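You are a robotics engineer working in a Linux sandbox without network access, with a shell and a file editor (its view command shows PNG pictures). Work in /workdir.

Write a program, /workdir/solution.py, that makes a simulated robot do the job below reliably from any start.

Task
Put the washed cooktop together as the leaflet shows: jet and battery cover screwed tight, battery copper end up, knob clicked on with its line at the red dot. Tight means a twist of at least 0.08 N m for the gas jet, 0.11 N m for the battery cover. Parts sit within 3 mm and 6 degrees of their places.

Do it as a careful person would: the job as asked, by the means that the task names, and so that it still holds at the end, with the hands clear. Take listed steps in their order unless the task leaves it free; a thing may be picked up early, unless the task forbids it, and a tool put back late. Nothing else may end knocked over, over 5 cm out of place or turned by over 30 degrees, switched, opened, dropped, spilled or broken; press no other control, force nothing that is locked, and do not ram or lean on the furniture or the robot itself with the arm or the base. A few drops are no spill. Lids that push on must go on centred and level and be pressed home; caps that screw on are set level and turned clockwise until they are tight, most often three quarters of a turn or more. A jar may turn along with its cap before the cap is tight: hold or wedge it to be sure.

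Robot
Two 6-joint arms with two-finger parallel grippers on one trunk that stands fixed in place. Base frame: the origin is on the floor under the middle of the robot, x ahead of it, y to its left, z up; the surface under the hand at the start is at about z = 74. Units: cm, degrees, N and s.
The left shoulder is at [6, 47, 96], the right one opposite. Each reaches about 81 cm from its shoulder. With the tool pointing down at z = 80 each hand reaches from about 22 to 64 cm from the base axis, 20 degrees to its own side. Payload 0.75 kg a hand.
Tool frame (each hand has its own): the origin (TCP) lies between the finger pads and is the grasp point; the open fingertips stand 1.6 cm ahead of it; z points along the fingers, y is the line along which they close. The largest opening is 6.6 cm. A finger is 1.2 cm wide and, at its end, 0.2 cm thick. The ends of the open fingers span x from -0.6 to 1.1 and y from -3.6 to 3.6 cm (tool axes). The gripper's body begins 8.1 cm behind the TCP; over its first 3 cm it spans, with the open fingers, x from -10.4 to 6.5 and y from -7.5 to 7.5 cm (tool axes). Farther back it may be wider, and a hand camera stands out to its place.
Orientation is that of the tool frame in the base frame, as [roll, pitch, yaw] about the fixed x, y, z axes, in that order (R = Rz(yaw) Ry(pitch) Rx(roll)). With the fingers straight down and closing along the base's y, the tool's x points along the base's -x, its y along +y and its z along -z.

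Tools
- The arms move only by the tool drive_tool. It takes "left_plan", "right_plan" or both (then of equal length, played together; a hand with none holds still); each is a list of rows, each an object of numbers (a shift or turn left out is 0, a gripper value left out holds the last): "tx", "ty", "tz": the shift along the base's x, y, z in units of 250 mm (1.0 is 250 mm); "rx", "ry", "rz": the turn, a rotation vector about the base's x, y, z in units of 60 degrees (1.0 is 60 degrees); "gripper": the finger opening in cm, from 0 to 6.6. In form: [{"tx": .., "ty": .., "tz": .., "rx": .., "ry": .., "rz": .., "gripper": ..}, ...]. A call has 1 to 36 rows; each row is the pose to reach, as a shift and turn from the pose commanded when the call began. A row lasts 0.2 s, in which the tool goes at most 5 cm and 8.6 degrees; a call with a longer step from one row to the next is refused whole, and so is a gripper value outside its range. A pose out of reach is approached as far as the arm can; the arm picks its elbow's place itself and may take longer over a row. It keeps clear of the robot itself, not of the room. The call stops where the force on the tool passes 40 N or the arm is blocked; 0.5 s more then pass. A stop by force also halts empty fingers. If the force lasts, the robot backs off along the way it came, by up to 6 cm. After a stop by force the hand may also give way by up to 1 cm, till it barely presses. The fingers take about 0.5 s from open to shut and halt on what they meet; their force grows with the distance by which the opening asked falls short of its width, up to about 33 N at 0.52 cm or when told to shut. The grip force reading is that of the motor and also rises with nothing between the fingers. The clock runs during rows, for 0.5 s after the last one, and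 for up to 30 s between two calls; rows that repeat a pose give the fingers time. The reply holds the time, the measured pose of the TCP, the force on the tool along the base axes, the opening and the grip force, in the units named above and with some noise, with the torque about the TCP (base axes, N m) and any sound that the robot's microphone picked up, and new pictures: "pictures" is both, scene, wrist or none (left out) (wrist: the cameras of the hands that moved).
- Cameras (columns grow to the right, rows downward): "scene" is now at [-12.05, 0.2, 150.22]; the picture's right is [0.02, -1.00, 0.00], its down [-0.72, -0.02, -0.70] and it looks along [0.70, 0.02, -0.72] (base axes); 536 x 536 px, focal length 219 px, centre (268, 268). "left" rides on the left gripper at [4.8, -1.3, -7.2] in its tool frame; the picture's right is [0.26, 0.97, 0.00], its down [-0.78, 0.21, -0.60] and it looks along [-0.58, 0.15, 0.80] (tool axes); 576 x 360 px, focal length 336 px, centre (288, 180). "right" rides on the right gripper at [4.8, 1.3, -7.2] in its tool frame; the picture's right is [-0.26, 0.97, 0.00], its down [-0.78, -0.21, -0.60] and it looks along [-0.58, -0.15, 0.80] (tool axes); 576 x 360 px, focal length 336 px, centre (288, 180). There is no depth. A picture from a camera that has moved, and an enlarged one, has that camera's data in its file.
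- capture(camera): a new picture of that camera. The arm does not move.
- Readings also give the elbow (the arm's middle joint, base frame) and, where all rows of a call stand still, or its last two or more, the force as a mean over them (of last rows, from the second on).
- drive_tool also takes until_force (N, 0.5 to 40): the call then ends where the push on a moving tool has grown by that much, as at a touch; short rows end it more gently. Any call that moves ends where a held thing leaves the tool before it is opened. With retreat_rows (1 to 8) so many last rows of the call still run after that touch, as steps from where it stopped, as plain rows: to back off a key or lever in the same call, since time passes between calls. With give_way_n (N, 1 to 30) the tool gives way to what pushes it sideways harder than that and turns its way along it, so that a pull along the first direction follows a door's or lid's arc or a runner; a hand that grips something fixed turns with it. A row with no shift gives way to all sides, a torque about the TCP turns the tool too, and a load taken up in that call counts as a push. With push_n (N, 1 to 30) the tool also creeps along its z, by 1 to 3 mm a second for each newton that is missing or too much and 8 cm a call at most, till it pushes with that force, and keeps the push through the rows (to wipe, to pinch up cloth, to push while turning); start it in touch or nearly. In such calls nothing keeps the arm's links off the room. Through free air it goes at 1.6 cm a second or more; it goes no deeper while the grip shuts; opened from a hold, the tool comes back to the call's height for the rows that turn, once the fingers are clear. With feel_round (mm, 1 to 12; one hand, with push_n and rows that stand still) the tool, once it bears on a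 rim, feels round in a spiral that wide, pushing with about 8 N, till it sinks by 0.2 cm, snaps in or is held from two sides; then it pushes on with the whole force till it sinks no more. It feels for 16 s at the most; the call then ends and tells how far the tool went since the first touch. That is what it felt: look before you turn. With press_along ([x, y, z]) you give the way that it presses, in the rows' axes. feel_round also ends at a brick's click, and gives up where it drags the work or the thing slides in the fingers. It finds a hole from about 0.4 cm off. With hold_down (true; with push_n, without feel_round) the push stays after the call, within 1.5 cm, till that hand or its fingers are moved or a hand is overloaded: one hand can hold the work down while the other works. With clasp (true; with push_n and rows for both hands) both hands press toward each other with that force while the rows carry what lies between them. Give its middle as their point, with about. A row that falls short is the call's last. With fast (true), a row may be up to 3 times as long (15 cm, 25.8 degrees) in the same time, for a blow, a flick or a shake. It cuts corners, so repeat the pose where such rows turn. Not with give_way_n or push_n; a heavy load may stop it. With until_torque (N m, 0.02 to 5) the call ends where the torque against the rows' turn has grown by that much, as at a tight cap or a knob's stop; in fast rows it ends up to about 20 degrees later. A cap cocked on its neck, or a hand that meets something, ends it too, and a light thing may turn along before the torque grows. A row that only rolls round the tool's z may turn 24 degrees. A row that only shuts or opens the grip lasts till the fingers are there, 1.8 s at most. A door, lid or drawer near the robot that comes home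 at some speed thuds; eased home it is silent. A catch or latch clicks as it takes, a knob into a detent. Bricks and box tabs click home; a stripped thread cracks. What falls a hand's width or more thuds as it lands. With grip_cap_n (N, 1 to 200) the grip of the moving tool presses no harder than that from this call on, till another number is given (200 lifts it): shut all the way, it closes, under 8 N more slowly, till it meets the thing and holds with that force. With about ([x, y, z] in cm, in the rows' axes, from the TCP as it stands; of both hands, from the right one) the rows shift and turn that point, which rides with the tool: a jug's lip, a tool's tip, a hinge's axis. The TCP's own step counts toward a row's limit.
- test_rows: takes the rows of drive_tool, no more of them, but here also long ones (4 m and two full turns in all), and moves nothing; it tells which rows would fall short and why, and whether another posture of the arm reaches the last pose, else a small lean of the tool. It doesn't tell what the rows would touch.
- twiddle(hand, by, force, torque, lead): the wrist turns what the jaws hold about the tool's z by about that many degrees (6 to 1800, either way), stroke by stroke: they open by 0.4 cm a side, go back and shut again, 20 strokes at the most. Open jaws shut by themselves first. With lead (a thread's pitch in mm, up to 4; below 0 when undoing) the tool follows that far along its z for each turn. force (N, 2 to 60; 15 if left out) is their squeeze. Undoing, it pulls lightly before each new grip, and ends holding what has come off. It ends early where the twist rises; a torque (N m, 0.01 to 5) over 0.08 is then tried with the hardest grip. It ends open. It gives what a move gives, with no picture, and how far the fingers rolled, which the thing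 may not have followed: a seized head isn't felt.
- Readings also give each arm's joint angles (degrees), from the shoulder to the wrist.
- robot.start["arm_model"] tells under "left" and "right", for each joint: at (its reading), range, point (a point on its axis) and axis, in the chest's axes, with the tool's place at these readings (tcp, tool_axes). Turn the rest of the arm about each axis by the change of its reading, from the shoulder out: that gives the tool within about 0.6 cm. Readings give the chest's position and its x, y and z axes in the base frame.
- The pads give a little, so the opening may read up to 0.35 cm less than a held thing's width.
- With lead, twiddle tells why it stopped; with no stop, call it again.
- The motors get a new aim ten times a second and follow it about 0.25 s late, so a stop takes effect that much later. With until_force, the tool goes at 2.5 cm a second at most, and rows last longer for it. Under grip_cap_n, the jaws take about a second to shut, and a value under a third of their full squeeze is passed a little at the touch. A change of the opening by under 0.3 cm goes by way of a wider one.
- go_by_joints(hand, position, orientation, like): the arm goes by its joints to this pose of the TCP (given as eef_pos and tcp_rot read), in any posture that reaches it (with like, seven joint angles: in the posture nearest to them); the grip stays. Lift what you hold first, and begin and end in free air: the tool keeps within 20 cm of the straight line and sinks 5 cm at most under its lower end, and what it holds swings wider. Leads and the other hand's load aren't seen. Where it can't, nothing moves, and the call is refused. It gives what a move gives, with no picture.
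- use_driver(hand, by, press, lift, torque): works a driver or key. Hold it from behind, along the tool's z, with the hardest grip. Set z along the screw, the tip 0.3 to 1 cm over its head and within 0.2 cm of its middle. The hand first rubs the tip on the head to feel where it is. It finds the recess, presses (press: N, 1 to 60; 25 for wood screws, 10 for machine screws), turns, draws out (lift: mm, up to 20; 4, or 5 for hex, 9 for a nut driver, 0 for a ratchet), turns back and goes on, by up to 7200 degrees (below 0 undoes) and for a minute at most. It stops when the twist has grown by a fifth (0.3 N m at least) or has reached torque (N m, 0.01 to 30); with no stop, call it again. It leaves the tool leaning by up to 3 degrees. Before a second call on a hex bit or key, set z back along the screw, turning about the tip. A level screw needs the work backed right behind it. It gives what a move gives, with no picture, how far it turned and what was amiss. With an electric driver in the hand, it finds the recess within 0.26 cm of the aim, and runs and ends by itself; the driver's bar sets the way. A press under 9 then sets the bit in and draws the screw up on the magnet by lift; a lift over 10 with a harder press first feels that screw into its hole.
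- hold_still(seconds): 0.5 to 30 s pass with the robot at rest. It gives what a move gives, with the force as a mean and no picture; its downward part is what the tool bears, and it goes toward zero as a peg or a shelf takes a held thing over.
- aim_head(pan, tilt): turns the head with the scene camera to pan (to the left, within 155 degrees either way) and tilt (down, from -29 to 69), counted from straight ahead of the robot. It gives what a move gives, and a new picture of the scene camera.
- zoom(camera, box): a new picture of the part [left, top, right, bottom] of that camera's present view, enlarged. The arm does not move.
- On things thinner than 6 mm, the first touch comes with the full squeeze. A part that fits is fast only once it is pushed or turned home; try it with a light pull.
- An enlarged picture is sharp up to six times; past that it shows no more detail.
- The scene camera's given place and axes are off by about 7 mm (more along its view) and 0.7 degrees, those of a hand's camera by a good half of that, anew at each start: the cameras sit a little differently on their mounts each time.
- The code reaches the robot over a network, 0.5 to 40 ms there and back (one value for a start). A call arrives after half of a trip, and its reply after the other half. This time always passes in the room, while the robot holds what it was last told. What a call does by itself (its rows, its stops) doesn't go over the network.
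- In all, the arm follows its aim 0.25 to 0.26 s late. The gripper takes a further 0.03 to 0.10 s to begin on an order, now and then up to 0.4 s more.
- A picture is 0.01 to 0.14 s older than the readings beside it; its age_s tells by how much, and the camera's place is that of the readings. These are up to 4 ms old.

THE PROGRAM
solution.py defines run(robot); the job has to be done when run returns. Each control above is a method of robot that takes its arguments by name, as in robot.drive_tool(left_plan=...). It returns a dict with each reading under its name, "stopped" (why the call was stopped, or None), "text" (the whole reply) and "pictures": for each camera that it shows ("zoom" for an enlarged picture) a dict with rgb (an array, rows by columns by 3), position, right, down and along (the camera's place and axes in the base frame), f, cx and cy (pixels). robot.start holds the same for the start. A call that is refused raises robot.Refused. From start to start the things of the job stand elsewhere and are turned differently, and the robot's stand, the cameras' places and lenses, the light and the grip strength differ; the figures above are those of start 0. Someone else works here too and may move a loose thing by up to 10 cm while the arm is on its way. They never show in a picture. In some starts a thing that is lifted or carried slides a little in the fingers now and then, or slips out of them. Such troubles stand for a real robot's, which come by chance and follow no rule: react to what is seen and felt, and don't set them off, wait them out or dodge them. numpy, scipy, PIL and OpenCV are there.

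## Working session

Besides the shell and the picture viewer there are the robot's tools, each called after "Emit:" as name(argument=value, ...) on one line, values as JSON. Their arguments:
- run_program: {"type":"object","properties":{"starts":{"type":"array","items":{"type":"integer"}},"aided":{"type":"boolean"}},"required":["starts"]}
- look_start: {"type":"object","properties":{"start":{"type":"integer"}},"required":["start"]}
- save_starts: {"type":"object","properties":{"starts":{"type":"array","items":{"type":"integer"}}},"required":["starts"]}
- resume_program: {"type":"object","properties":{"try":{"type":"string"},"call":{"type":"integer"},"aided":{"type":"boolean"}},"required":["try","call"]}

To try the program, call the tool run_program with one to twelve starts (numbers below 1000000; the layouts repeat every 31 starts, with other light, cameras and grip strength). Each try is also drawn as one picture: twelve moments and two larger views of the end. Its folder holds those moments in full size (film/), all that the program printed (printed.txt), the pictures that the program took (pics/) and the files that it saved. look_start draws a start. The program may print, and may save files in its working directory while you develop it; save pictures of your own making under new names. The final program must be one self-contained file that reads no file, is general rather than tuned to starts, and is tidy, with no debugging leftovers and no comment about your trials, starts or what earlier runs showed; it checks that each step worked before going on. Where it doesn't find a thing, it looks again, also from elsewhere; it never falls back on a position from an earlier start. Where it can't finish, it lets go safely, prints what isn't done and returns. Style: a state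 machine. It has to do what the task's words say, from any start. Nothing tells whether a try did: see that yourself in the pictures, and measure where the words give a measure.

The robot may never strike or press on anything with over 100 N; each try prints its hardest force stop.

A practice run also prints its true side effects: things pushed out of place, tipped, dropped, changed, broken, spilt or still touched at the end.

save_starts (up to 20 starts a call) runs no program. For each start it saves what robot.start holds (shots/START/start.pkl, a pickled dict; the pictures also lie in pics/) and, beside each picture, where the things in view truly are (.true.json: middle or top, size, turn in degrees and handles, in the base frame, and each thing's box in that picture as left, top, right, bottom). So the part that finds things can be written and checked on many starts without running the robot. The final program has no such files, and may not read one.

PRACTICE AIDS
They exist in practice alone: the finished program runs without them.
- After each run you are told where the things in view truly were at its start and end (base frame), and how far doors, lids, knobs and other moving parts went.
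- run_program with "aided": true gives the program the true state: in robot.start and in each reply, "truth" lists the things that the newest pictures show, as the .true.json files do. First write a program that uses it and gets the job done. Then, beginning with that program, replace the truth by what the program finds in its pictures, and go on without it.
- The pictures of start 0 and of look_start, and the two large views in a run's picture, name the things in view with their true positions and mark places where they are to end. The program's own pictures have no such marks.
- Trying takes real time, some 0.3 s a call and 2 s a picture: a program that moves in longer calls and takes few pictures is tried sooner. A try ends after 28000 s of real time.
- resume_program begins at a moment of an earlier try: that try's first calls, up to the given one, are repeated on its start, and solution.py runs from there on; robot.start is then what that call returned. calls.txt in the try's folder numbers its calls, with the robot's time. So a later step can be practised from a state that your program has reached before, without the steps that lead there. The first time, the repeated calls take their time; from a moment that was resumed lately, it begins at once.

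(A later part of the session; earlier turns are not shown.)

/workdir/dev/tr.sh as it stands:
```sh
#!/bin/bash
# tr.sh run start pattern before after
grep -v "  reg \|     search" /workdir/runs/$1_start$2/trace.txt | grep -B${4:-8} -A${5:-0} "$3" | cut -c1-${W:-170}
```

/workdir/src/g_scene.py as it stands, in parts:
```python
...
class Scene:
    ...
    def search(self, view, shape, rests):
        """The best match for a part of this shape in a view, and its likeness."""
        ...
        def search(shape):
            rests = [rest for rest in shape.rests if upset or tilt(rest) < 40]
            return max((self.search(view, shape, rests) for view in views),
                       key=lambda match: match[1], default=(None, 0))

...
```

```bash
cd /workdir; dev/tr.sh 023 2 "TROUBLE" 20 26; grep -h "ALIGN\|PICK" runs/023_start*/trace.txt | awk '{ $1=""; print }' | sort | cut -c1-100 | awk '{printf "%s | ", $0; if (NR%2==0) print ""}' | grep "support" | cut -c1-170 | head -60
```

```text
 925.7    push [ 0.03 -0.17 -0.2  -0.38 -0.27  0.21] h 1.39 F [1 2 4] lag [0.95 0.49]
 925.7   advance left 0.02 dt 8.5
 926.8   grip right 0 -> 0.94 33.2 
 929.5 CARRY pan support 2
 943.0 ALIGN pan support 2 q2=45 right str0 pinch2 lean41 az73 cost1.5
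 952.7   snap o035_align_support.jpg score 0.6 moved [-0.09 -0.06 -0.28 -1.27  0.8   0.02] at [51.31  5.93 87.98] tilt 1.55
 952.7   misplacement [0.18 2.92 1.57]
 956.9   settle right [ 0.04  0.03 -0.01 -0.48  0.91  0.28] dt 4.2
 956.9 INSERT pan support 2
 957.9    push [-0.03 -0.02 -0.3   0.34 -0.64 -0.2 ] h 2.13 F [-15 -13  -2] lag [0.8  0.35]
 958.8    push [-0.14  0.07  0.    0.62 -0.46 -0.1 ] h 2.08 F [-6 -5  0] lag [0.71 0.39]
 959.7    push [-0.04 -0.   -0.3   0.51 -0.58 -0.31] h 1.87 F [4 2 2] lag [1.12 0.22]
 960.6    push [-0.1   0.02  0.    0.47 -0.46 -0.02] h 1.65 F [-16 -15  -2] lag [0.92 0.5 ]
 961.6    push [ 0.13  0.07 -0.3   0.79 -0.84 -0.31] h 1.56 F [-6 -6  1] lag [0.8  1.27]
 962.5    push [-0.03 -0.05 -0.2   0.92 -0.22 -0.39] h 1.6 F [10  8  6] lag [0.98 1.05]
 963.4    push [-0.1  -0.12 -0.2   0.42 -0.39 -0.12] h 1.6 F [6 5 5] lag [1.01 1.21]
 967.0    circle 0.15 h 1.83
 970.5    circle 0.25 h 1.81
 974.1    circle 0.35 h 1.84
 974.1   advance left 1.74 dt 17.2
 974.1 TROUBLE the pan support 2 does not go in
 974.1 RECOVER pan support 2
 976.2 CARRY pan support 2
 983.0 ALIGN pan support 2 q2=48 right str0 pinch2 lean43 az73 cost2.0
 994.7   snap o036_align_support.jpg score 0.6 moved [ 0.02 -0.04  0.01 -0.19 -0.22 -0.08] at [51.4   5.9  88.53] tilt 0.48
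 994.7   misplacement [0.03 3.54 0.6 ]
1003.1   settle right [ 0.05  0.06  0.07  0.34 -0.3  -0.09] dt 8.4
1003.1 INSERT pan support 2
1004.1    push [-0.04 -0.04 -0.3  -0.24  0.21  0.06] h 2.39 F [2 2 3] lag [1.06 0.22]
1005.0    push [-0.02 -0.02 -0.3  -0.3   0.07  0.33] h 2.13 F [-6 -5  1] lag [1.12 0.27]
1005.9    push [0.05 0.03 0.   0.02 0.12 0.19] h 2.11 F [-8 -6  1] lag [1.02 0.37]
1006.8    push [ 0.14 -0.09  0.   -0.25 -0.05  0.03] h 2.06 F [-10  -7   1] lag [0.91 0.51]
1007.8    push [ 0.14 -0.08  0.   -0.16 -0.03 -0.06] h 1.83 F [-2 -2  1] lag [ 1.06 -0.28]
1008.7    push [-0.01 -0.   -0.3  -0.13  0.29  0.14] h 1.63 F [2 2 3] lag [1.28 0.22]
1009.6    push [ 0.01  0.08 -0.3   0.08  0.27  0.19] h 1.55 F [-2 -2  4] lag [1.37 0.51]
1010.5    push [ 0.07  0.01 -0.2   0.08  0.27  0.12] h 1.09 F [2 1 2] lag [1.11 0.56]
1011.5    push [ 0.04 -0.01 -0.3   0.1   0.32  0.02] h 0.84 F [-3 -2  2] lag [1.11 0.64]
1012.4    push [ 0.04 -0.02 -0.3   0.09  0.28  0.04] h 0.55 F [1 1 3] lag [1.09 0.68]
1013.3    push [-0.01 -0.02 -0.3   0.07  0.23  0.27] h 0.27 F [3 3 2] lag [1.28 0.27]
1014.3    push [ 0.02 -0.02 -0.2   0.03  0.3   0.17] h 0.18 F [2 2 3] lag [1.39 0.28]
1015.2    push [ 0.02 -0.01 -0.11  0.03  0.3   0.17] h 0.03 F [-5 -4  3] lag [1.39 0.23]
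1015.2   advance left -0.07 dt 12.1
1015.2 CHECK pan support 2
1017.2   grip right 2.1 -> 2.12 0.1 
1019.2   snap o037_check_support.jpg score 0.52 moved [ 0.02 -0.01 -0.02  1.92 -0.11  0.2 ] at [51.37  5.76 84.93] tilt 1.95
1019.2   misplacement [0.02 0.01 1.95]
1019.2 CHOOSE pan support 5
 ALIGN pan support 1 q2=32 right str0 pinch3 lean53 az1 cost4.7 |  ALIGN pan support 1 q2=32 right str0 pinch3 lean54 az1 cost4.0 | 
 ALIGN pan support 1 q2=34 right str0 pinch3 lean53 az0 cost3.0 |  ALIGN pan support 1 q2=35 left str0 pinch3 lean65 az1 cost3.2 | 
 ALIGN pan support 1 q2=36 right str0 pinch3 lean48 az1 cost2.7 |  ALIGN pan support 1 q2=39 right str0 pinch3 lean54 az1 cost2.5 | 
 ALIGN pan support 1 q2=40 right str0 pinch3 lean53 az0 cost2.4 |  ALIGN pan support 1 q2=42 right str0 pinch2 lean47 az1 cost1.8 | 
 ALIGN pan support 1 q2=42 right str0 pinch2 lean48 az-2 cost1.6 |  ALIGN pan support 2 q2=44 right str0 pinch3 lean53 az73 cost2.2 | 
 ALIGN pan support 2 q2=45 right str0 pinch2 lean41 az73 cost1.5 |  ALIGN pan support 2 q2=45 right str0 pinch3 lean48 az73 cost1.8 | 
 ALIGN pan support 2 q2=46 right str0 pinch3 lean54 az72 cost2.0 |  ALIGN pan support 2 q2=48 right str0 pinch2 lean42 az69 cost1.4 | 
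 ALIGN pan support 2 q2=48 right str0 pinch2 lean43 az73 cost2.0 |  ALIGN pan support 2 q2=49 right str0 pinch3 lean54 az73 cost1.9 | 
 ALIGN pan support 2 q2=51 right str0 pinch3 lean54 az72 cost1.9 |  ALIGN pan support 2 q2=87 left str0 pinch5 lean59 az-16 cost1.2 | 
 ALIGN pan support 3 q2=108 left str0 pinch0 lean53 az-34 cost1.0 |  ALIGN pan support 3 q2=85 left str0 pinch0 lean35 az-35 cost0.6 | 
 ALIGN pan support 3 q2=85 left str0 pinch0 lean36 az-34 cost0.5 |  ALIGN pan support 3 q2=86 left str0 pinch0 lean36 az-34 cost0.6 | 
 ALIGN pan support 3 q2=87 left str0 pinch0 lean41 az-35 cost0.7 |  ALIGN pan support 3 q2=88 left str0 pinch0 lean35 az-34 cost0.7 | 
 ALIGN pan support 3 q2=91 left str0 pinch0 lean42 az-34 cost0.8 |  ALIGN pan support 3 q2=92 left str0 pinch0 lean36 az-38 cost0.7 | 
 ALIGN pan support 4 q2=70 right str0 pinch1 lean18 az37 cost0.2 |  ALIGN pan support 4 q2=72 right str0 pinch1 lean18 az37 cost0.2 | 
 ALIGN pan support 4 q2=73 right str0 pinch1 lean23 az37 cost0.2 |  ALIGN pan support 4 q2=74 right str0 pinch1 lean11 az37 cost0.2 | 
 ALIGN pan support 4 q2=74 right str0 pinch1 lean12 az33 cost0.1 |  ALIGN pan support 4 q2=75 right str0 pinch1 lean24 az37 cost0.2 | 
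 ALIGN pan support 4 q2=76 right str0 pinch1 lean24 az36 cost0.2 |  ALIGN pan support 4 q2=78 right str0 pinch1 lean23 az36 cost0.2 | 
 ALIGN pan support 5 q2=39 left str0 pinch3 lean54 az-70 cost2.6 |  ALIGN pan support 5 q2=43 left str0 pinch3 lean53 az-70 cost2.2 | 
 ALIGN pan support 5 q2=44 left str0 pinch3 lean59 az-71 cost2.9 |  ALIGN pan support 5 q2=45 left str0 pinch3 lean60 az-70 cost2.8 | 
 ALIGN pan support 5 q2=46 left str0 pinch3 lean60 az-70 cost2.8 |  ALIGN pan support 5 q2=49 right str0 pinch1 lean42 az109 cost0.9 | 
 ALIGN pan support 5 q2=51 right str0 pinch1 lean30 az105 cost0.8 |  ALIGN pan support 5 q2=89 right str0 pinch5 lean59 az18 cost1.3 | 
 ALIGN pan support 5 q2=91 right str0 pinch5 lean59 az18 cost1.4 |  ALIGN pan support 5 q2=93 right str0 pinch5 lean60 az19 cost1.5 | 
 PICK pan support 1 q2=71 right str0 pinch3 lean54 az-89 cost2.5 |  PICK pan support 1 q2=72 right str0 pinch3 lean54 az-87 cost2.2 | 
 PICK pan support 1 q2=72 right str0 pinch3 lean54 az-89 cost2.4 |  PICK pan support 1 q2=74 right str0 pinch3 lean53 az-90 cost2.0 | 
 PICK pan support 1 q2=76 right str0 pinch3 lean49 az-89 cost1.4 |  PICK pan support 1 q2=79 right str0 pinch2 lean48 az-88 cost1.1 | 
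 PICK pan support 1 q2=79 right str0 pinch2 lean48 az-89 cost1.1 |  PICK pan support 1 q2=87 right str0 pinch1 lean23 az90 cost0.3 | 
 PICK pan support 2 q2=100 right str0 pinch3 lean54 az-89 cost1.4 |  PICK pan support 2 q2=101 right str0 pinch3 lean54 az-89 cost1.5 | 
 PICK pan support 2 q2=102 right str0 pinch3 lean54 az-90 cost1.5 |  PICK pan support 2 q2=103 right str0 pinch3 lean47 az-90 cost1.4 | 
 PICK pan support 2 q2=105 right str0 pinch2 lean42 az-88 cost0.5 |  PICK pan support 2 q2=106 right str0 pinch2 lean42 az-88 cost0.5 | 
 PICK pan support 2 q2=89 right str0 pinch3 lean23 az-87 cost0.8 |  PICK pan support 2 q2=97 right str0 pinch3 lean54 az-87 cost1.4 | 
 PICK pan support 3 q2=105 right str0 pinch2 lean24 az-87 cost0.3 |  PICK pan support 3 q2=67 right str0 pinch2 lean42 az-89 cost0.9 | 
 PICK pan support 3 q2=69 right str0 pinch2 lean37 az-86 cost0.6 |  PICK pan support 3 q2=73 right str0 pinch2 lean36 az-88 cost0.5 | 
 PICK pan support 3 q2=73 right str0 pinch2 lean41 az-90 cost0.8 |  PICK pan support 3 q2=75 right str0 pinch2 lean36 az-89 cost0.8 | 
 PICK pan support 3 q2=79 right str0 pinch2 lean25 az-90 cost0.6 |  PICK pan support 3 q2=98 right str0 pinch2 lean37 az-87 cost0.8 | 
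 PICK pan support 4 q2=109 right str0 pinch1 lean23 az90 cost0.3 |  PICK pan support 4 q2=79 right str0 pinch1 lean23 az91 cost0.3 | 
 PICK pan support 4 q2=89 right str0 pinch1 lean17 az87 cost0.2 |  PICK pan support 4 q2=89 right str0 pinch1 lean23 az88 cost0.3 | 
 PICK pan support 4 q2=90 right str0 pinch1 lean23 az90 cost0.3 |  PICK pan support 4 q2=92 right str0 pinch1 lean17 az84 cost0.2 | 
 PICK pan support 4 q2=99 right str0 pinch1 lean11 az90 cost0.2 |  PICK pan support 4 q2=99 right str0 pinch1 lean12 az87 cost0.2 | 
 PICK pan support 5 q2=108 right str0 pinch1 lean29 az89 cost0.3 |  PICK pan support 5 q2=110 right str0 pinch1 lean29 az90 cost0.2 | 
 PICK pan support 5 q2=111 right str0 pinch1 lean29 az89 cost0.2 |  PICK pan support 5 q2=112 right str0 pinch1 lean29 az89 cost0.3 | 
 PICK pan support 5 q2=122 right str0 pinch1 lean29 az90 cost0.3 |  PICK pan support 5 q2=133 right str0 pinch1 lean29 az91 cost0.3 | 
 PICK pan support 5 q2=133 right str0 pinch1 lean41 az90 cost0.3 |  PICK pan support 5 q2=98 right str0 pinch1 lean29 az91 cost0.2 | 
```

```bash
cd /workdir; cat > dev/sw.py <<'EOF'
import sys,glob,re
for run in sys.argv[1:]:
    for f in sorted(glob.glob(f'/workdir/runs/{run}_start*/trace.txt')):
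        cur=None;out={};stop=False
        for l in open(f):
            m=re.search(r'START_THREAD (\w+ \w+) (.*)',l)
            if m: cur=m.group(1); out.setdefault(cur,[m.group(2)[:42]]); tot=0
            if 'STOP' in l and 'torque' in l: stop=True
            m=re.search(r'swing (\S+) off \[(.*?)\] tq \[(.*?)\]',l)
            if m and cur:
                a=-float(m.group(1)); tot+=a
                if stop: out[cur].append('STOP@%d(+%d tz%.2f)'%(tot,a,float(m.group(3).split()[2])))
                last=tot; stop=False; out[cur+'t']=tot
        print(f.split('/')[3])
        for k,v in out.items():
            if isinstance(v,list): print('   ',k,*v,'total',int(out[k+'t']))
EOF
python3 dev/sw.py 022 023
```

```text
022_start0
    gas jet q2=47 right str100 pinch0 lean18 az100 cos STOP@1096(+91 tz-0.28) STOP@1098(+1 tz-0.21) total 1098
    battery cover q2=86 left str120 pinch0 lean5 az0 cost0.7 STOP@720(+2 tz-0.22) STOP@723(+2 tz-0.23) total 723
022_start1
    gas jet q2=48 right str60 pinch0 lean35 az71 cost2 STOP@1137(+24 tz-0.19) STOP@1163(+26 tz-0.13) total 1163
022_start4
    gas jet q2=66 right str110 pinch0 lean36 az101 cos STOP@1142(+37 tz-0.09) STOP@1176(+34 tz-0.16) total 1176
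    battery cover q2=86 left str120 pinch0 lean5 az1 cost0.7 STOP@725(+5 tz-0.21) STOP@728(+3 tz-0.21) total 728
022_start7
    gas jet q2=55 right str70 pinch0 lean36 az79 cost1 STOP@1279(+18 tz-0.12) STOP@1507(+17 tz-0.18) STOP@1528(+20 tz-0.10) total 1528
    battery cover q2=72 left str120 pinch0 lean6 az9 cost0.8 STOP@728(+8 tz-0.01) STOP@736(+7 tz-0.16) total 736
023_start1
    gas jet q2=48 right str60 pinch0 lean35 az71 cost2 STOP@1075(+29 tz-0.13) STOP@1245(+30 tz-0.06) STOP@1271(+26 tz-0.17) total 1271
    battery cover q2=70 left str120 pinch0 lean5 az11 cost0. STOP@735(+15 tz-0.09) STOP@752(+16 tz-0.23) total 752
023_start10
    gas jet q2=54 right str60 pinch0 lean36 az71 cost2 total 1659
    battery cover q2=70 left str120 pinch0 lean12 az11 cost0 STOP@722(+2 tz-0.23) STOP@724(+2 tz-0.19) total 724
023_start13
    gas jet q2=58 right str90 pinch0 lean42 az89 cost1 STOP@1126(+39 tz-0.18) STOP@1146(+19 tz-0.22) total 1146
    battery cover q2=74 left str120 pinch0 lean6 az7 cost0.8 STOP@720(+117 tz0.10) STOP@722(+1 tz-0.27) total 722
023_start2
    gas jet q2=50 right str70 pinch0 lean23 az81 cost1 STOP@1108(+44 tz-0.09) STOP@1155(+46 tz-0.07) total 1155
    battery cover q2=79 left str120 pinch0 lean5 az1 cost0.8 STOP@714(+113 tz-0.18) STOP@717(+2 tz-0.23) total 717
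023_start26
    gas jet q2=50 right str70 pinch0 lean36 az81 cost1 STOP@1069(+34 tz-0.14) STOP@1426(+37 tz-0.09) STOP@1428(+2 tz-0.31) total 1428
    battery cover q2=65 left str120 pinch0 lean6 az11 cost0. STOP@719(+116 tz0.05) STOP@721(+1 tz-0.23) total 721
023_start3
    gas jet q2=49 right str60 pinch0 lean35 az71 cost2 STOP@1095(+9 tz-0.16) STOP@1106(+11 tz-0.07) total 1106
    battery cover q2=70 left str120 pinch0 lean12 az11 cost0 STOP@726(+3 tz-0.23) STOP@728(+2 tz-0.23) total 728
023_start30
    gas jet q2=54 right str70 pinch0 lean42 az80 cost1 STOP@1210(+16 tz-0.04) STOP@1223(+12 tz-0.17) total 1223
    battery cover q2=69 left str120 pinch0 lean11 az10 cost0 STOP@727(+8 tz-0.15) STOP@739(+11 tz-0.18) total 739
023_start5
    gas jet q2=51 right str60 pinch0 lean36 az70 cost2 STOP@1152(+10 tz-0.14) STOP@1164(+11 tz-0.15) total 1164
    battery cover q2=62 left str120 pinch0 lean5 az10 cost1. STOP@728(+6 tz-0.25) STOP@731(+2 tz-0.25) total 731
```

```bash
cd /workdir; for s in 10 26; do grep -A200 "START_THREAD gas" runs/023_start$s/trace.txt | grep -B200 -m1 "CHOOSE drip" | grep "swing\|grip right 0\|mispl\|STOP" | cut -c1-150; echo; done
```

```text
 280.5   swing -60.77 off [ 0.03 -0.14  0.02] tq [0.51 0.11 0.12] F [-13.7 -17.1   1.3]
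 294.6   misplacement [0.01 0.29 0.58]
 313.7   grip right 0 -> 1.71 21.0 
 319.0   swing -80.32 off [-0.01  0.02 -0.  ] tq [ 0.38 -0.02  0.25] F [-10.4 -14.1   0.3]
 327.5   grip right 0 -> 1.68 21.0 
 332.0   swing -80.19 off [-0.09  0.12 -0.03] tq [0.39 0.05 0.22] F [ -9.8 -14.    2.7]
 340.3   grip right 0 -> 1.68 20.8 
 346.9   swing -80.07 off [ 0.13 -0.11 -0.02] tq [ 0.29 -0.16  0.26] F [ -8.7 -15.2   1.7]
 355.1   grip right 0 -> 1.68 20.6 
 359.3   swing -80.43 off [ 0.03 -0.02 -0.03] tq [ 0.26 -0.17  0.21] F [-10.7 -13.7   3.9]
 370.4   grip right 0 -> 1.71 21.3 
 376.5   swing -80.4 off [ 0.08 -0.09 -0.03] tq [0.4  0.08 0.17] F [ -9.3 -14.6   2. ]
 383.8   grip right 0 -> 1.68 21.2 
 389.2   swing -80.48 off [ 0.15 -0.13 -0.04] tq [ 0.31 -0.15  0.23] F [-14.1 -18.3   2.8]
 398.4   grip right 0 -> 1.68 20.4 
 404.1   swing -80.15 off [ 0.04 -0.03  0.  ] tq [ 0.32 -0.15  0.2 ] F [-11.2 -13.8   1.6]
 413.3   grip right 0 -> 1.71 21.0 
 418.6   swing -80.24 off [ 0.19 -0.16 -0.03] tq [ 0.36 -0.03  0.19] F [-10.8 -14.1   2.2]
 427.9   grip right 0 -> 1.68 20.6 
 432.8   swing -79.83 off [ 0.04 -0.04 -0.02] tq [ 0.33 -0.07  0.23] F [ -6.3 -11.5   1.5]
 439.9   grip right 0 -> 1.68 20.7 
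 445.8   swing -79.96 off [ 0.    0.06 -0.01] tq [0.36 0.   0.17] F [-10.9 -15.6   2.8]
 452.9   grip right 0 -> 1.71 21.1 
 457.8   swing -80.25 off [-0.03  0.07 -0.01] tq [0.36 0.03 0.2 ] F [ -9.1 -13.    0.7]
 465.9   grip right 0 -> 1.68 21.0 
 471.2   swing -79.59 off [ 0.02  0.04 -0.04] tq [0.36 0.02 0.19] F [-10.1 -14.1   3.2]
 479.1   grip right 0 -> 1.68 21.4 
 483.6   swing -79.92 off [-0.11 -0.07 -0.05] tq [ 0.33 -0.09  0.31] F [ -9.9 -14.6   3.4]
 491.7   grip right 0 -> 1.71 20.7 
 499.5   swing -79.32 off [ 0.06 -0.09 -0.04] tq [ 0.25 -0.05  0.31] F [-10.3 -14.4   3.6]
 507.6   grip right 0 -> 1.71 21.4 
 512.1   swing -80.09 off [ 0.19 -0.17 -0.01] tq [0.33 0.   0.34] F [-10.2 -15.1   3.5]
 521.7   grip right 0 -> 1.71 20.8 
 526.6   swing -79.55 off [ 0.01 -0.14 -0.01] tq [ 0.31 -0.01  0.37] F [-11.3 -16.4   3. ]
 534.7   grip right 0 -> 1.71 21.3 
 541.0   swing -79.63 off [-0.08  0.03  0.04] tq [ 0.24 -0.02  0.31] F [-12.9 -17.2   2.5]
 549.0   grip right 0 -> 1.71 21.2 
 556.0   swing -79.25 off [ 0.06 -0.01  0.  ] tq [ 0.27 -0.01  0.36] F [-10.6 -15.5   3.4]
 563.1   grip right 0 -> 1.71 21.1 
 569.7   swing -79.31 off [-0.01 -0.03  0.  ] tq [ 0.15 -0.15  0.41] F [ -9.8 -14.2   1.6]
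 576.8   grip right 0 -> 1.71 21.1 
 583.7   swing -79.36 off [-0.   -0.08 -0.01] tq [ 0.24 -0.06  0.34] F [ -9.2 -14.9   2.8]
 599.0   misplacement [0.03 0.01 0.75]

 225.1   swing -70.75 off [ 0.02 -0.05 -0.01] tq [0.39 0.03 0.14] F [-12.  -15.1   1.5]
 239.8   misplacement [0.02 0.3  0.48]
 259.1   grip right 0 -> 1.66 33.1 
 264.9   swing -81.03 off [ 0.04 -0.06 -0.01] tq [0.47 0.09 0.19] F [-12.7 -18.    4.9]
 273.1   grip right 0 -> 1.66 32.9 
 278.4   swing -80.57 off [-0.05  0.04 -0.02] tq [0.52 0.12 0.21] F [-11.2 -16.6   4. ]
 285.7   grip right 0 -> 1.66 32.9 
 292.6   swing -80.62 off [ 0.09 -0.09  0.01] tq [ 0.33 -0.12  0.26] F [-10.5 -15.7   2.8]
 300.9   grip right 0 -> 1.66 32.6 
 306.6   swing -80.32 off [ 0.09 -0.07  0.02] tq [0.33 0.01 0.18] F [ -8.2 -13.9   2.8]
 314.8   grip right 0 -> 1.66 32.9 
 319.0   swing -80.27 off [0.04 0.01 0.01] tq [0.3  0.05 0.2 ] F [ -9.5 -14.5   1. ]
 328.1   grip right 0 -> 1.66 33.1 
 333.8   swing -79.82 off [ 0.12 -0.08 -0.02] tq [0.28 0.13 0.2 ] F [ -8.5 -12.    3.5]
 343.7   grip right 0 -> 1.7 32.7 
 350.2   swing -78.82 off [-0.16  0.2   0.02] tq [ 0.11 -0.16  0.26] F [-5.6 -9.1  3.3]
 359.9   grip right 0 -> 1.66 32.8 
 364.5   swing -80.43 off [-0.   -0.    0.01] tq [0.31 0.03 0.23] F [ -9.7 -12.8   3.4]
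 373.9   grip right 0 -> 1.66 32.9 
 378.5   swing -80.33 off [ 0.01 -0.03  0.01] tq [ 0.43 -0.09  0.24] F [ -6.5 -11.8   0.4]
 385.6   grip right 0 -> 1.66 32.9 
 391.3   swing -80.79 off [ 0.06 -0.07 -0.01] tq [0.26 0.13 0.14] F [ -7.  -10.    4.5]
 399.5   grip right 0 -> 1.66 33.2 
 406.4   swing -80.15 off [ 0.1  -0.14  0.02] tq [ 0.19 -0.14  0.27] F [ -8.3 -12.9   2.7]
 415.6   grip right 0 -> 1.66 33.3 
 419.7   swing -80.49 off [ 0.1  -0.05 -0.01] tq [0.34 0.08 0.2 ] F [ -8.2 -13.9   2.1]
 429.2   grip right 0 -> 1.66 32.3 
 432.9   STOP stopped in row 8 (right hand): the torque grew by the amount asked; the commanded pose is now the measured one
 432.9   swing -34.85 off [ 0.05 -0.07 -0.02] tq [ 0.12 -0.43 -0.14] F [-5.2 -3.5 -1.7]
 441.3   grip right 0 -> 1.66 33.4 
 447.1   swing -79.63 off [-0.03 -0.15  0.02] tq [0.32 0.05 0.39] F [ -9.5 -14.1   2.9]
 456.0   grip right 0 -> 1.66 33.2 
 461.4   swing -80.09 off [ 0.11 -0.03  0.05] tq [0.38 0.08 0.36] F [ -9.1 -14.3   2.9]
 469.6   grip right 0 -> 1.66 33.1 
 475.3   swing -80.12 off [ 0.32 -0.1   0.05] tq [ 0.24 -0.03  0.32] F [-10.1 -15.1   2.1]
 484.6   grip right 0 -> 1.66 32.6 
 491.2   swing -80.08 off [ 0.17 -0.01  0.02] tq [0.34 0.03 0.4 ] F [ -9.5 -14.9   3.3]
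 498.4   grip right 0 -> 1.66 32.9 
 502.1   STOP stopped in row 9 (right hand): the torque grew by the amount asked; the commanded pose is now the measured one
 502.1   swing -37.2 off [ 0.19  0.05 -0.01] tq [ 0.15 -0.33 -0.09] F [-4.3 -4.   0.9]
 509.7   grip right 0 -> 1.66 33.2 
 510.6   STOP stopped in row 3 (right hand): the torque grew by the amount asked; the commanded pose is now the measured one
 510.6   swing -2.46 off [-0.03 -0.02  0.03] tq [-0.11 -0.36 -0.31] F [-10.3  -5.1  -0.8]
 522.6   misplacement [0.04 0.02 0.66]
```

```bash
cd /workdir; cat > dev/chk.py <<'EOF'
import sys,glob,re,collections,numpy as np
D=collections.defaultdict(list)
for run in sys.argv[1:]:
    for f in sorted(glob.glob(f'/workdir/runs/{run}_start*/trace.txt')):
        st=None;prev=None
        for l in open(f):
            m=re.match(r'\s*[\d.]+ ([A-Z_]+) (.*?)( q2.*)?$',l)
            if m and m.group(1)!='TROUBLE': prev=st; st=m.group(1); name=re.sub(r' \d','',m.group(2))
            m=re.search(r'misplacement \[(.*)\]',l)
            if m and st=='CHECK': D[name+' after '+prev].append([float(x) for x in m.group(1).split()])
for k,v in D.items():
    v=np.array(v); print('%-36s n%3d aside max %.2f  above %.2f..%.2f  angle med %.1f max %.1f'%(k,len(v),v[:,0].max(),v[:,1].min(),v[:,1].max(),np.median(v[:,2]),v[:,2].max()))
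EOF
python3 dev/chk.py 022 023; grep -l "leaves\|left the\|slip" runs/*/trace.txt runs/*/printed.txt | head; grep -h "STOP" runs/0*/trace.txt | grep -v torque | cut -c1-200 | head -20
```

```text
gas jet after START_THREAD           n 12 aside max 0.04  above 0.28..0.31  angle med 0.6 max 1.4
gas jet after TIGHTEN                n 12 aside max 0.05  above 0.00..0.02  angle med 0.8 max 1.4
drip guard after INSERT              n 12 aside max 0.18  above -0.05..0.10  angle med 0.4 max 1.1
burner cup after INSERT              n 12 aside max 0.10  above -0.01..0.02  angle med 0.3 max 0.9
flame ring after INSERT              n 12 aside max 0.18  above -0.01..0.04  angle med 0.2 max 0.3
burner crown after INSERT            n 12 aside max 0.14  above -0.01..0.02  angle med 0.3 max 0.9
burner cap after INSERT              n 12 aside max 0.15  above -0.08..0.01  angle med 0.3 max 1.0
pan support after INSERT             n 57 aside max 0.32  above -0.14..0.07  angle med 1.9 max 2.3
battery after INSERT                 n 11 aside max 0.06  above 0.01..0.03  angle med 0.2 max 0.6
knob after CLICK                     n 11 aside max 0.09  above 0.02..0.07  angle med 0.8 max 2.0
battery cover after START_THREAD     n 11 aside max 0.02  above 0.44..0.46  angle med 1.2 max 1.8
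battery cover after TIGHTEN          n 11 aside max 0.08  above 0.07..0.14  angle med 1.2 max 3.2
runs/017_start4/trace.txt
runs/018_start1/trace.txt
runs/018_start7/trace.txt
runs/017_start4/printed.txt
 278.2   STOP stopped in row 8 (right hand): the held thing left the tool; the commanded pose is now the measured one
 781.8   STOP stopped in row 2 (right hand): the force on the tool passed its limit at 48 N (the readings are from after the stop); the commanded pose is now the measured one
 820.9   STOP stopped in row 2 (right hand): the force on the tool passed its limit at 48 N (the readings are from after the stop); the commanded pose is now the measured one
 873.8   STOP stopped in row 2 (right hand): the force on the tool passed its limit at 43 N (the readings are from after the stop); the commanded pose is now the measured one
 926.3   STOP stopped in row 2 (right hand): the force on the tool passed its limit at 48 N (the readings are from after the stop); the commanded pose is now the measured one
 982.0   STOP stopped in row 2 (right hand): the force on the tool passed its limit at 43 N (the readings are from after the stop); the commanded pose is now the measured one
1033.4   STOP stopped in row 2 (right hand): the force on the tool passed its limit at 44 N (the readings are from after the stop); the commanded pose is now the measured one
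1084.8   STOP stopped in row 2 (right hand): the force on the tool passed its limit at 46 N (the readings are from after the stop); the commanded pose is now the measured one
1138.9   STOP stopped in row 2 (right hand): the force on the tool passed its limit at 48 N (the readings are from after the stop); the commanded pose is now the measured one
 642.8   STOP stopped in row 14 (left hand): the held thing left the tool; the commanded pose is now the measured one
 667.6   STOP stopped in row 11 (left hand): the force on the tool passed its limit at 40 N (the readings are from after the stop); the commanded pose is now the measured one
 672.0   STOP stopped in row 20 (left hand): the force on the tool passed its limit at 40 N (the readings are from after the stop); the commanded pose is now the measured one
1082.8   STOP stopped in row 2 (right hand): the held thing left the tool; the commanded pose is now the measured one
1140.6   STOP stopped in row 3 (right hand): the force on the tool passed its limit at 40 N (the readings are from after the stop); the commanded pose is now the measured one
1143.4   STOP stopped in row 4 (right hand): the force on the tool passed its limit at 40 N (the readings are from after the stop); the commanded pose is now the measured one
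1146.1   STOP stopped in row 4 (right hand): the force on the tool passed its limit at 40 N (the readings are from after the stop); the commanded pose is now the measured one
1149.3   STOP stopped in row 3 (right hand): the force on the tool passed its limit at 40 N (the readings are from after the stop); the commanded pose is now the measured one
1152.1   STOP stopped in row 4 (right hand): the force on the tool passed its limit at 40 N (the readings are from after the stop); the commanded pose is now the measured one
1154.8   STOP stopped in row 3 (right hand): the force on the tool passed its limit at 40 N (the readings are from after the stop); the commanded pose is now the measured one
1157.4   STOP stopped in row 3 (right hand): the force on the tool passed its limit at 40 N (the readings are from after the stop); the commanded pose is now the measured one
```

```bash
cd /workdir; for r in "017 4" "018 1" "018 7"; do echo "== $r"; W=330 dev/tr.sh $r "left the tool" 5 7; done
```

```text
== 017 4
 261.7 PICK gas jet right pinch0 lean36 az10 cost0.9
 267.9   snap o004_pick_jet.jpg score 0.75 moved [-0.06 -0.01  0.   -0.04 -0.12 -0.  ] at [ 74.72 -33.78  75.04] tilt 0.38
 272.6   settle right [ 0.02  0.01 -0.08 -0.08  0.13 -0.05] dt 3.2
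 273.8   grip right 0 -> 1.71 23.2 
 275.9 CARRY gas jet
 278.2   STOP stopped in row 8 (right hand): the held thing left the tool; the commanded pose is now the measured one
 278.2 TROUBLE the right arm was stopped: stopped in row 8 (right hand): the held thing left the tool; the commanded pose is now the measured one
 278.2 RECOVER gas jet
 278.2 SURVEY gas jet
 283.2   sought ['jet', 'battery', 'knob', 'cover'] () got ['jet', 'knob', 'battery'] cpu 13.95
 303.5   sought ['cover'] () got [] cpu 0.31
 307.5   sought ['cover'] () got [] cpu 0.37
 310.4   sought ['cover'] () got [] cpu 0.38
 313.5   sought ['cover'] () got [] cpu 0.31
== 018 1
 622.2   STOP stopped in row 17 (left hand): the torque grew by the amount asked; the commanded pose is now the measured one
 622.2   swing -90.48 tq [-0.29 -0.16 -0.27] F [-8.  11.1 -3.4] ([52.1, -0.9, 78.3], -89.0, 0) ([40.2, 6.2, 82.2], 41.0, 0)
 624.3   grip left 4.06 -> 4.06 0.0 
 628.0 EXTRA 0.3
 637.6   grip left 0 -> 2.89 23.1 
 642.8   STOP stopped in row 14 (left hand): the held thing left the tool; the commanded pose is now the measured one
 642.8   swing -71.97 tq [ 0.08  0.06 -0.06] F [-4.3  3.8 -1.5] ([51.4, -0.2, 78.3], -91.0, 0) ([39.9, 7.2, 82.2], 37.0, 0)
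 644.9   grip left 4.06 -> 4.02 0.0 
 648.0 EXTRA 0.45
 658.0   grip left 0 -> 0.0 17.3 
 662.9   swing -121.42 tq [-0.21 -0.19 -0.02] F [ 2.4 -3.5 -5.2] ([50.7, 0.1, 78.3], -90.0, 0) ([39.0, 7.4, 82.2], 39.0, 0)
 665.0   grip left 4.06 -> 4.02 0.2 
 667.6   STOP stopped in row 11 (left hand): the force on the tool passed its limit at 40 N (the readings are from after the stop); the commanded pose is now the measured one
== 018 7
1057.3   grip right 0 -> 1.68 29.3 
1061.3   swing -89.68 tq [0.57 0.16 0.13] F [-22.  -23.3   6.1] ([50.2, -1.1, 78.3], -90.0, 0) ([52.8, -1.1, 82.0], 166.0, 0) ([86.2, -2.3, 87.3], -83.0, 0)
1064.1   grip right 2.82 -> 2.83 0.1 
1077.5   grip right 0 -> 1.68 28.7 
1081.4   swing -89.51 tq [0.27 0.09 0.18] F [-18.8 -21.1   6.9] ([50.4, -1.0, 78.3], -90.0, 0) ([52.9, -1.0, 82.0], 82.0, 0) ([86.2, -2.3, 87.3], -83.0, 0)
1082.8   STOP stopped in row 2 (right hand): the held thing left the tool; the commanded pose is now the measured one
1084.4   grip right 2.82 -> 2.8 0.0 
1084.4 TROUBLE the robot refused: row 1 steps farther than a row can; nothing moved
1084.4 RECOVER gas jet
1084.4 CHECK gas jet
1086.2   grip right 2.82 -> 2.8 0.2 
1088.1   snap o046_check_jet.jpg score 0.0 moved [-0.3 -0.3 -0.6  0.   0.   0. ] at [55.49 -1.98 82.41] tilt 7.4
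1088.1   misplacement [2.79 0.62 7.4 ]
```

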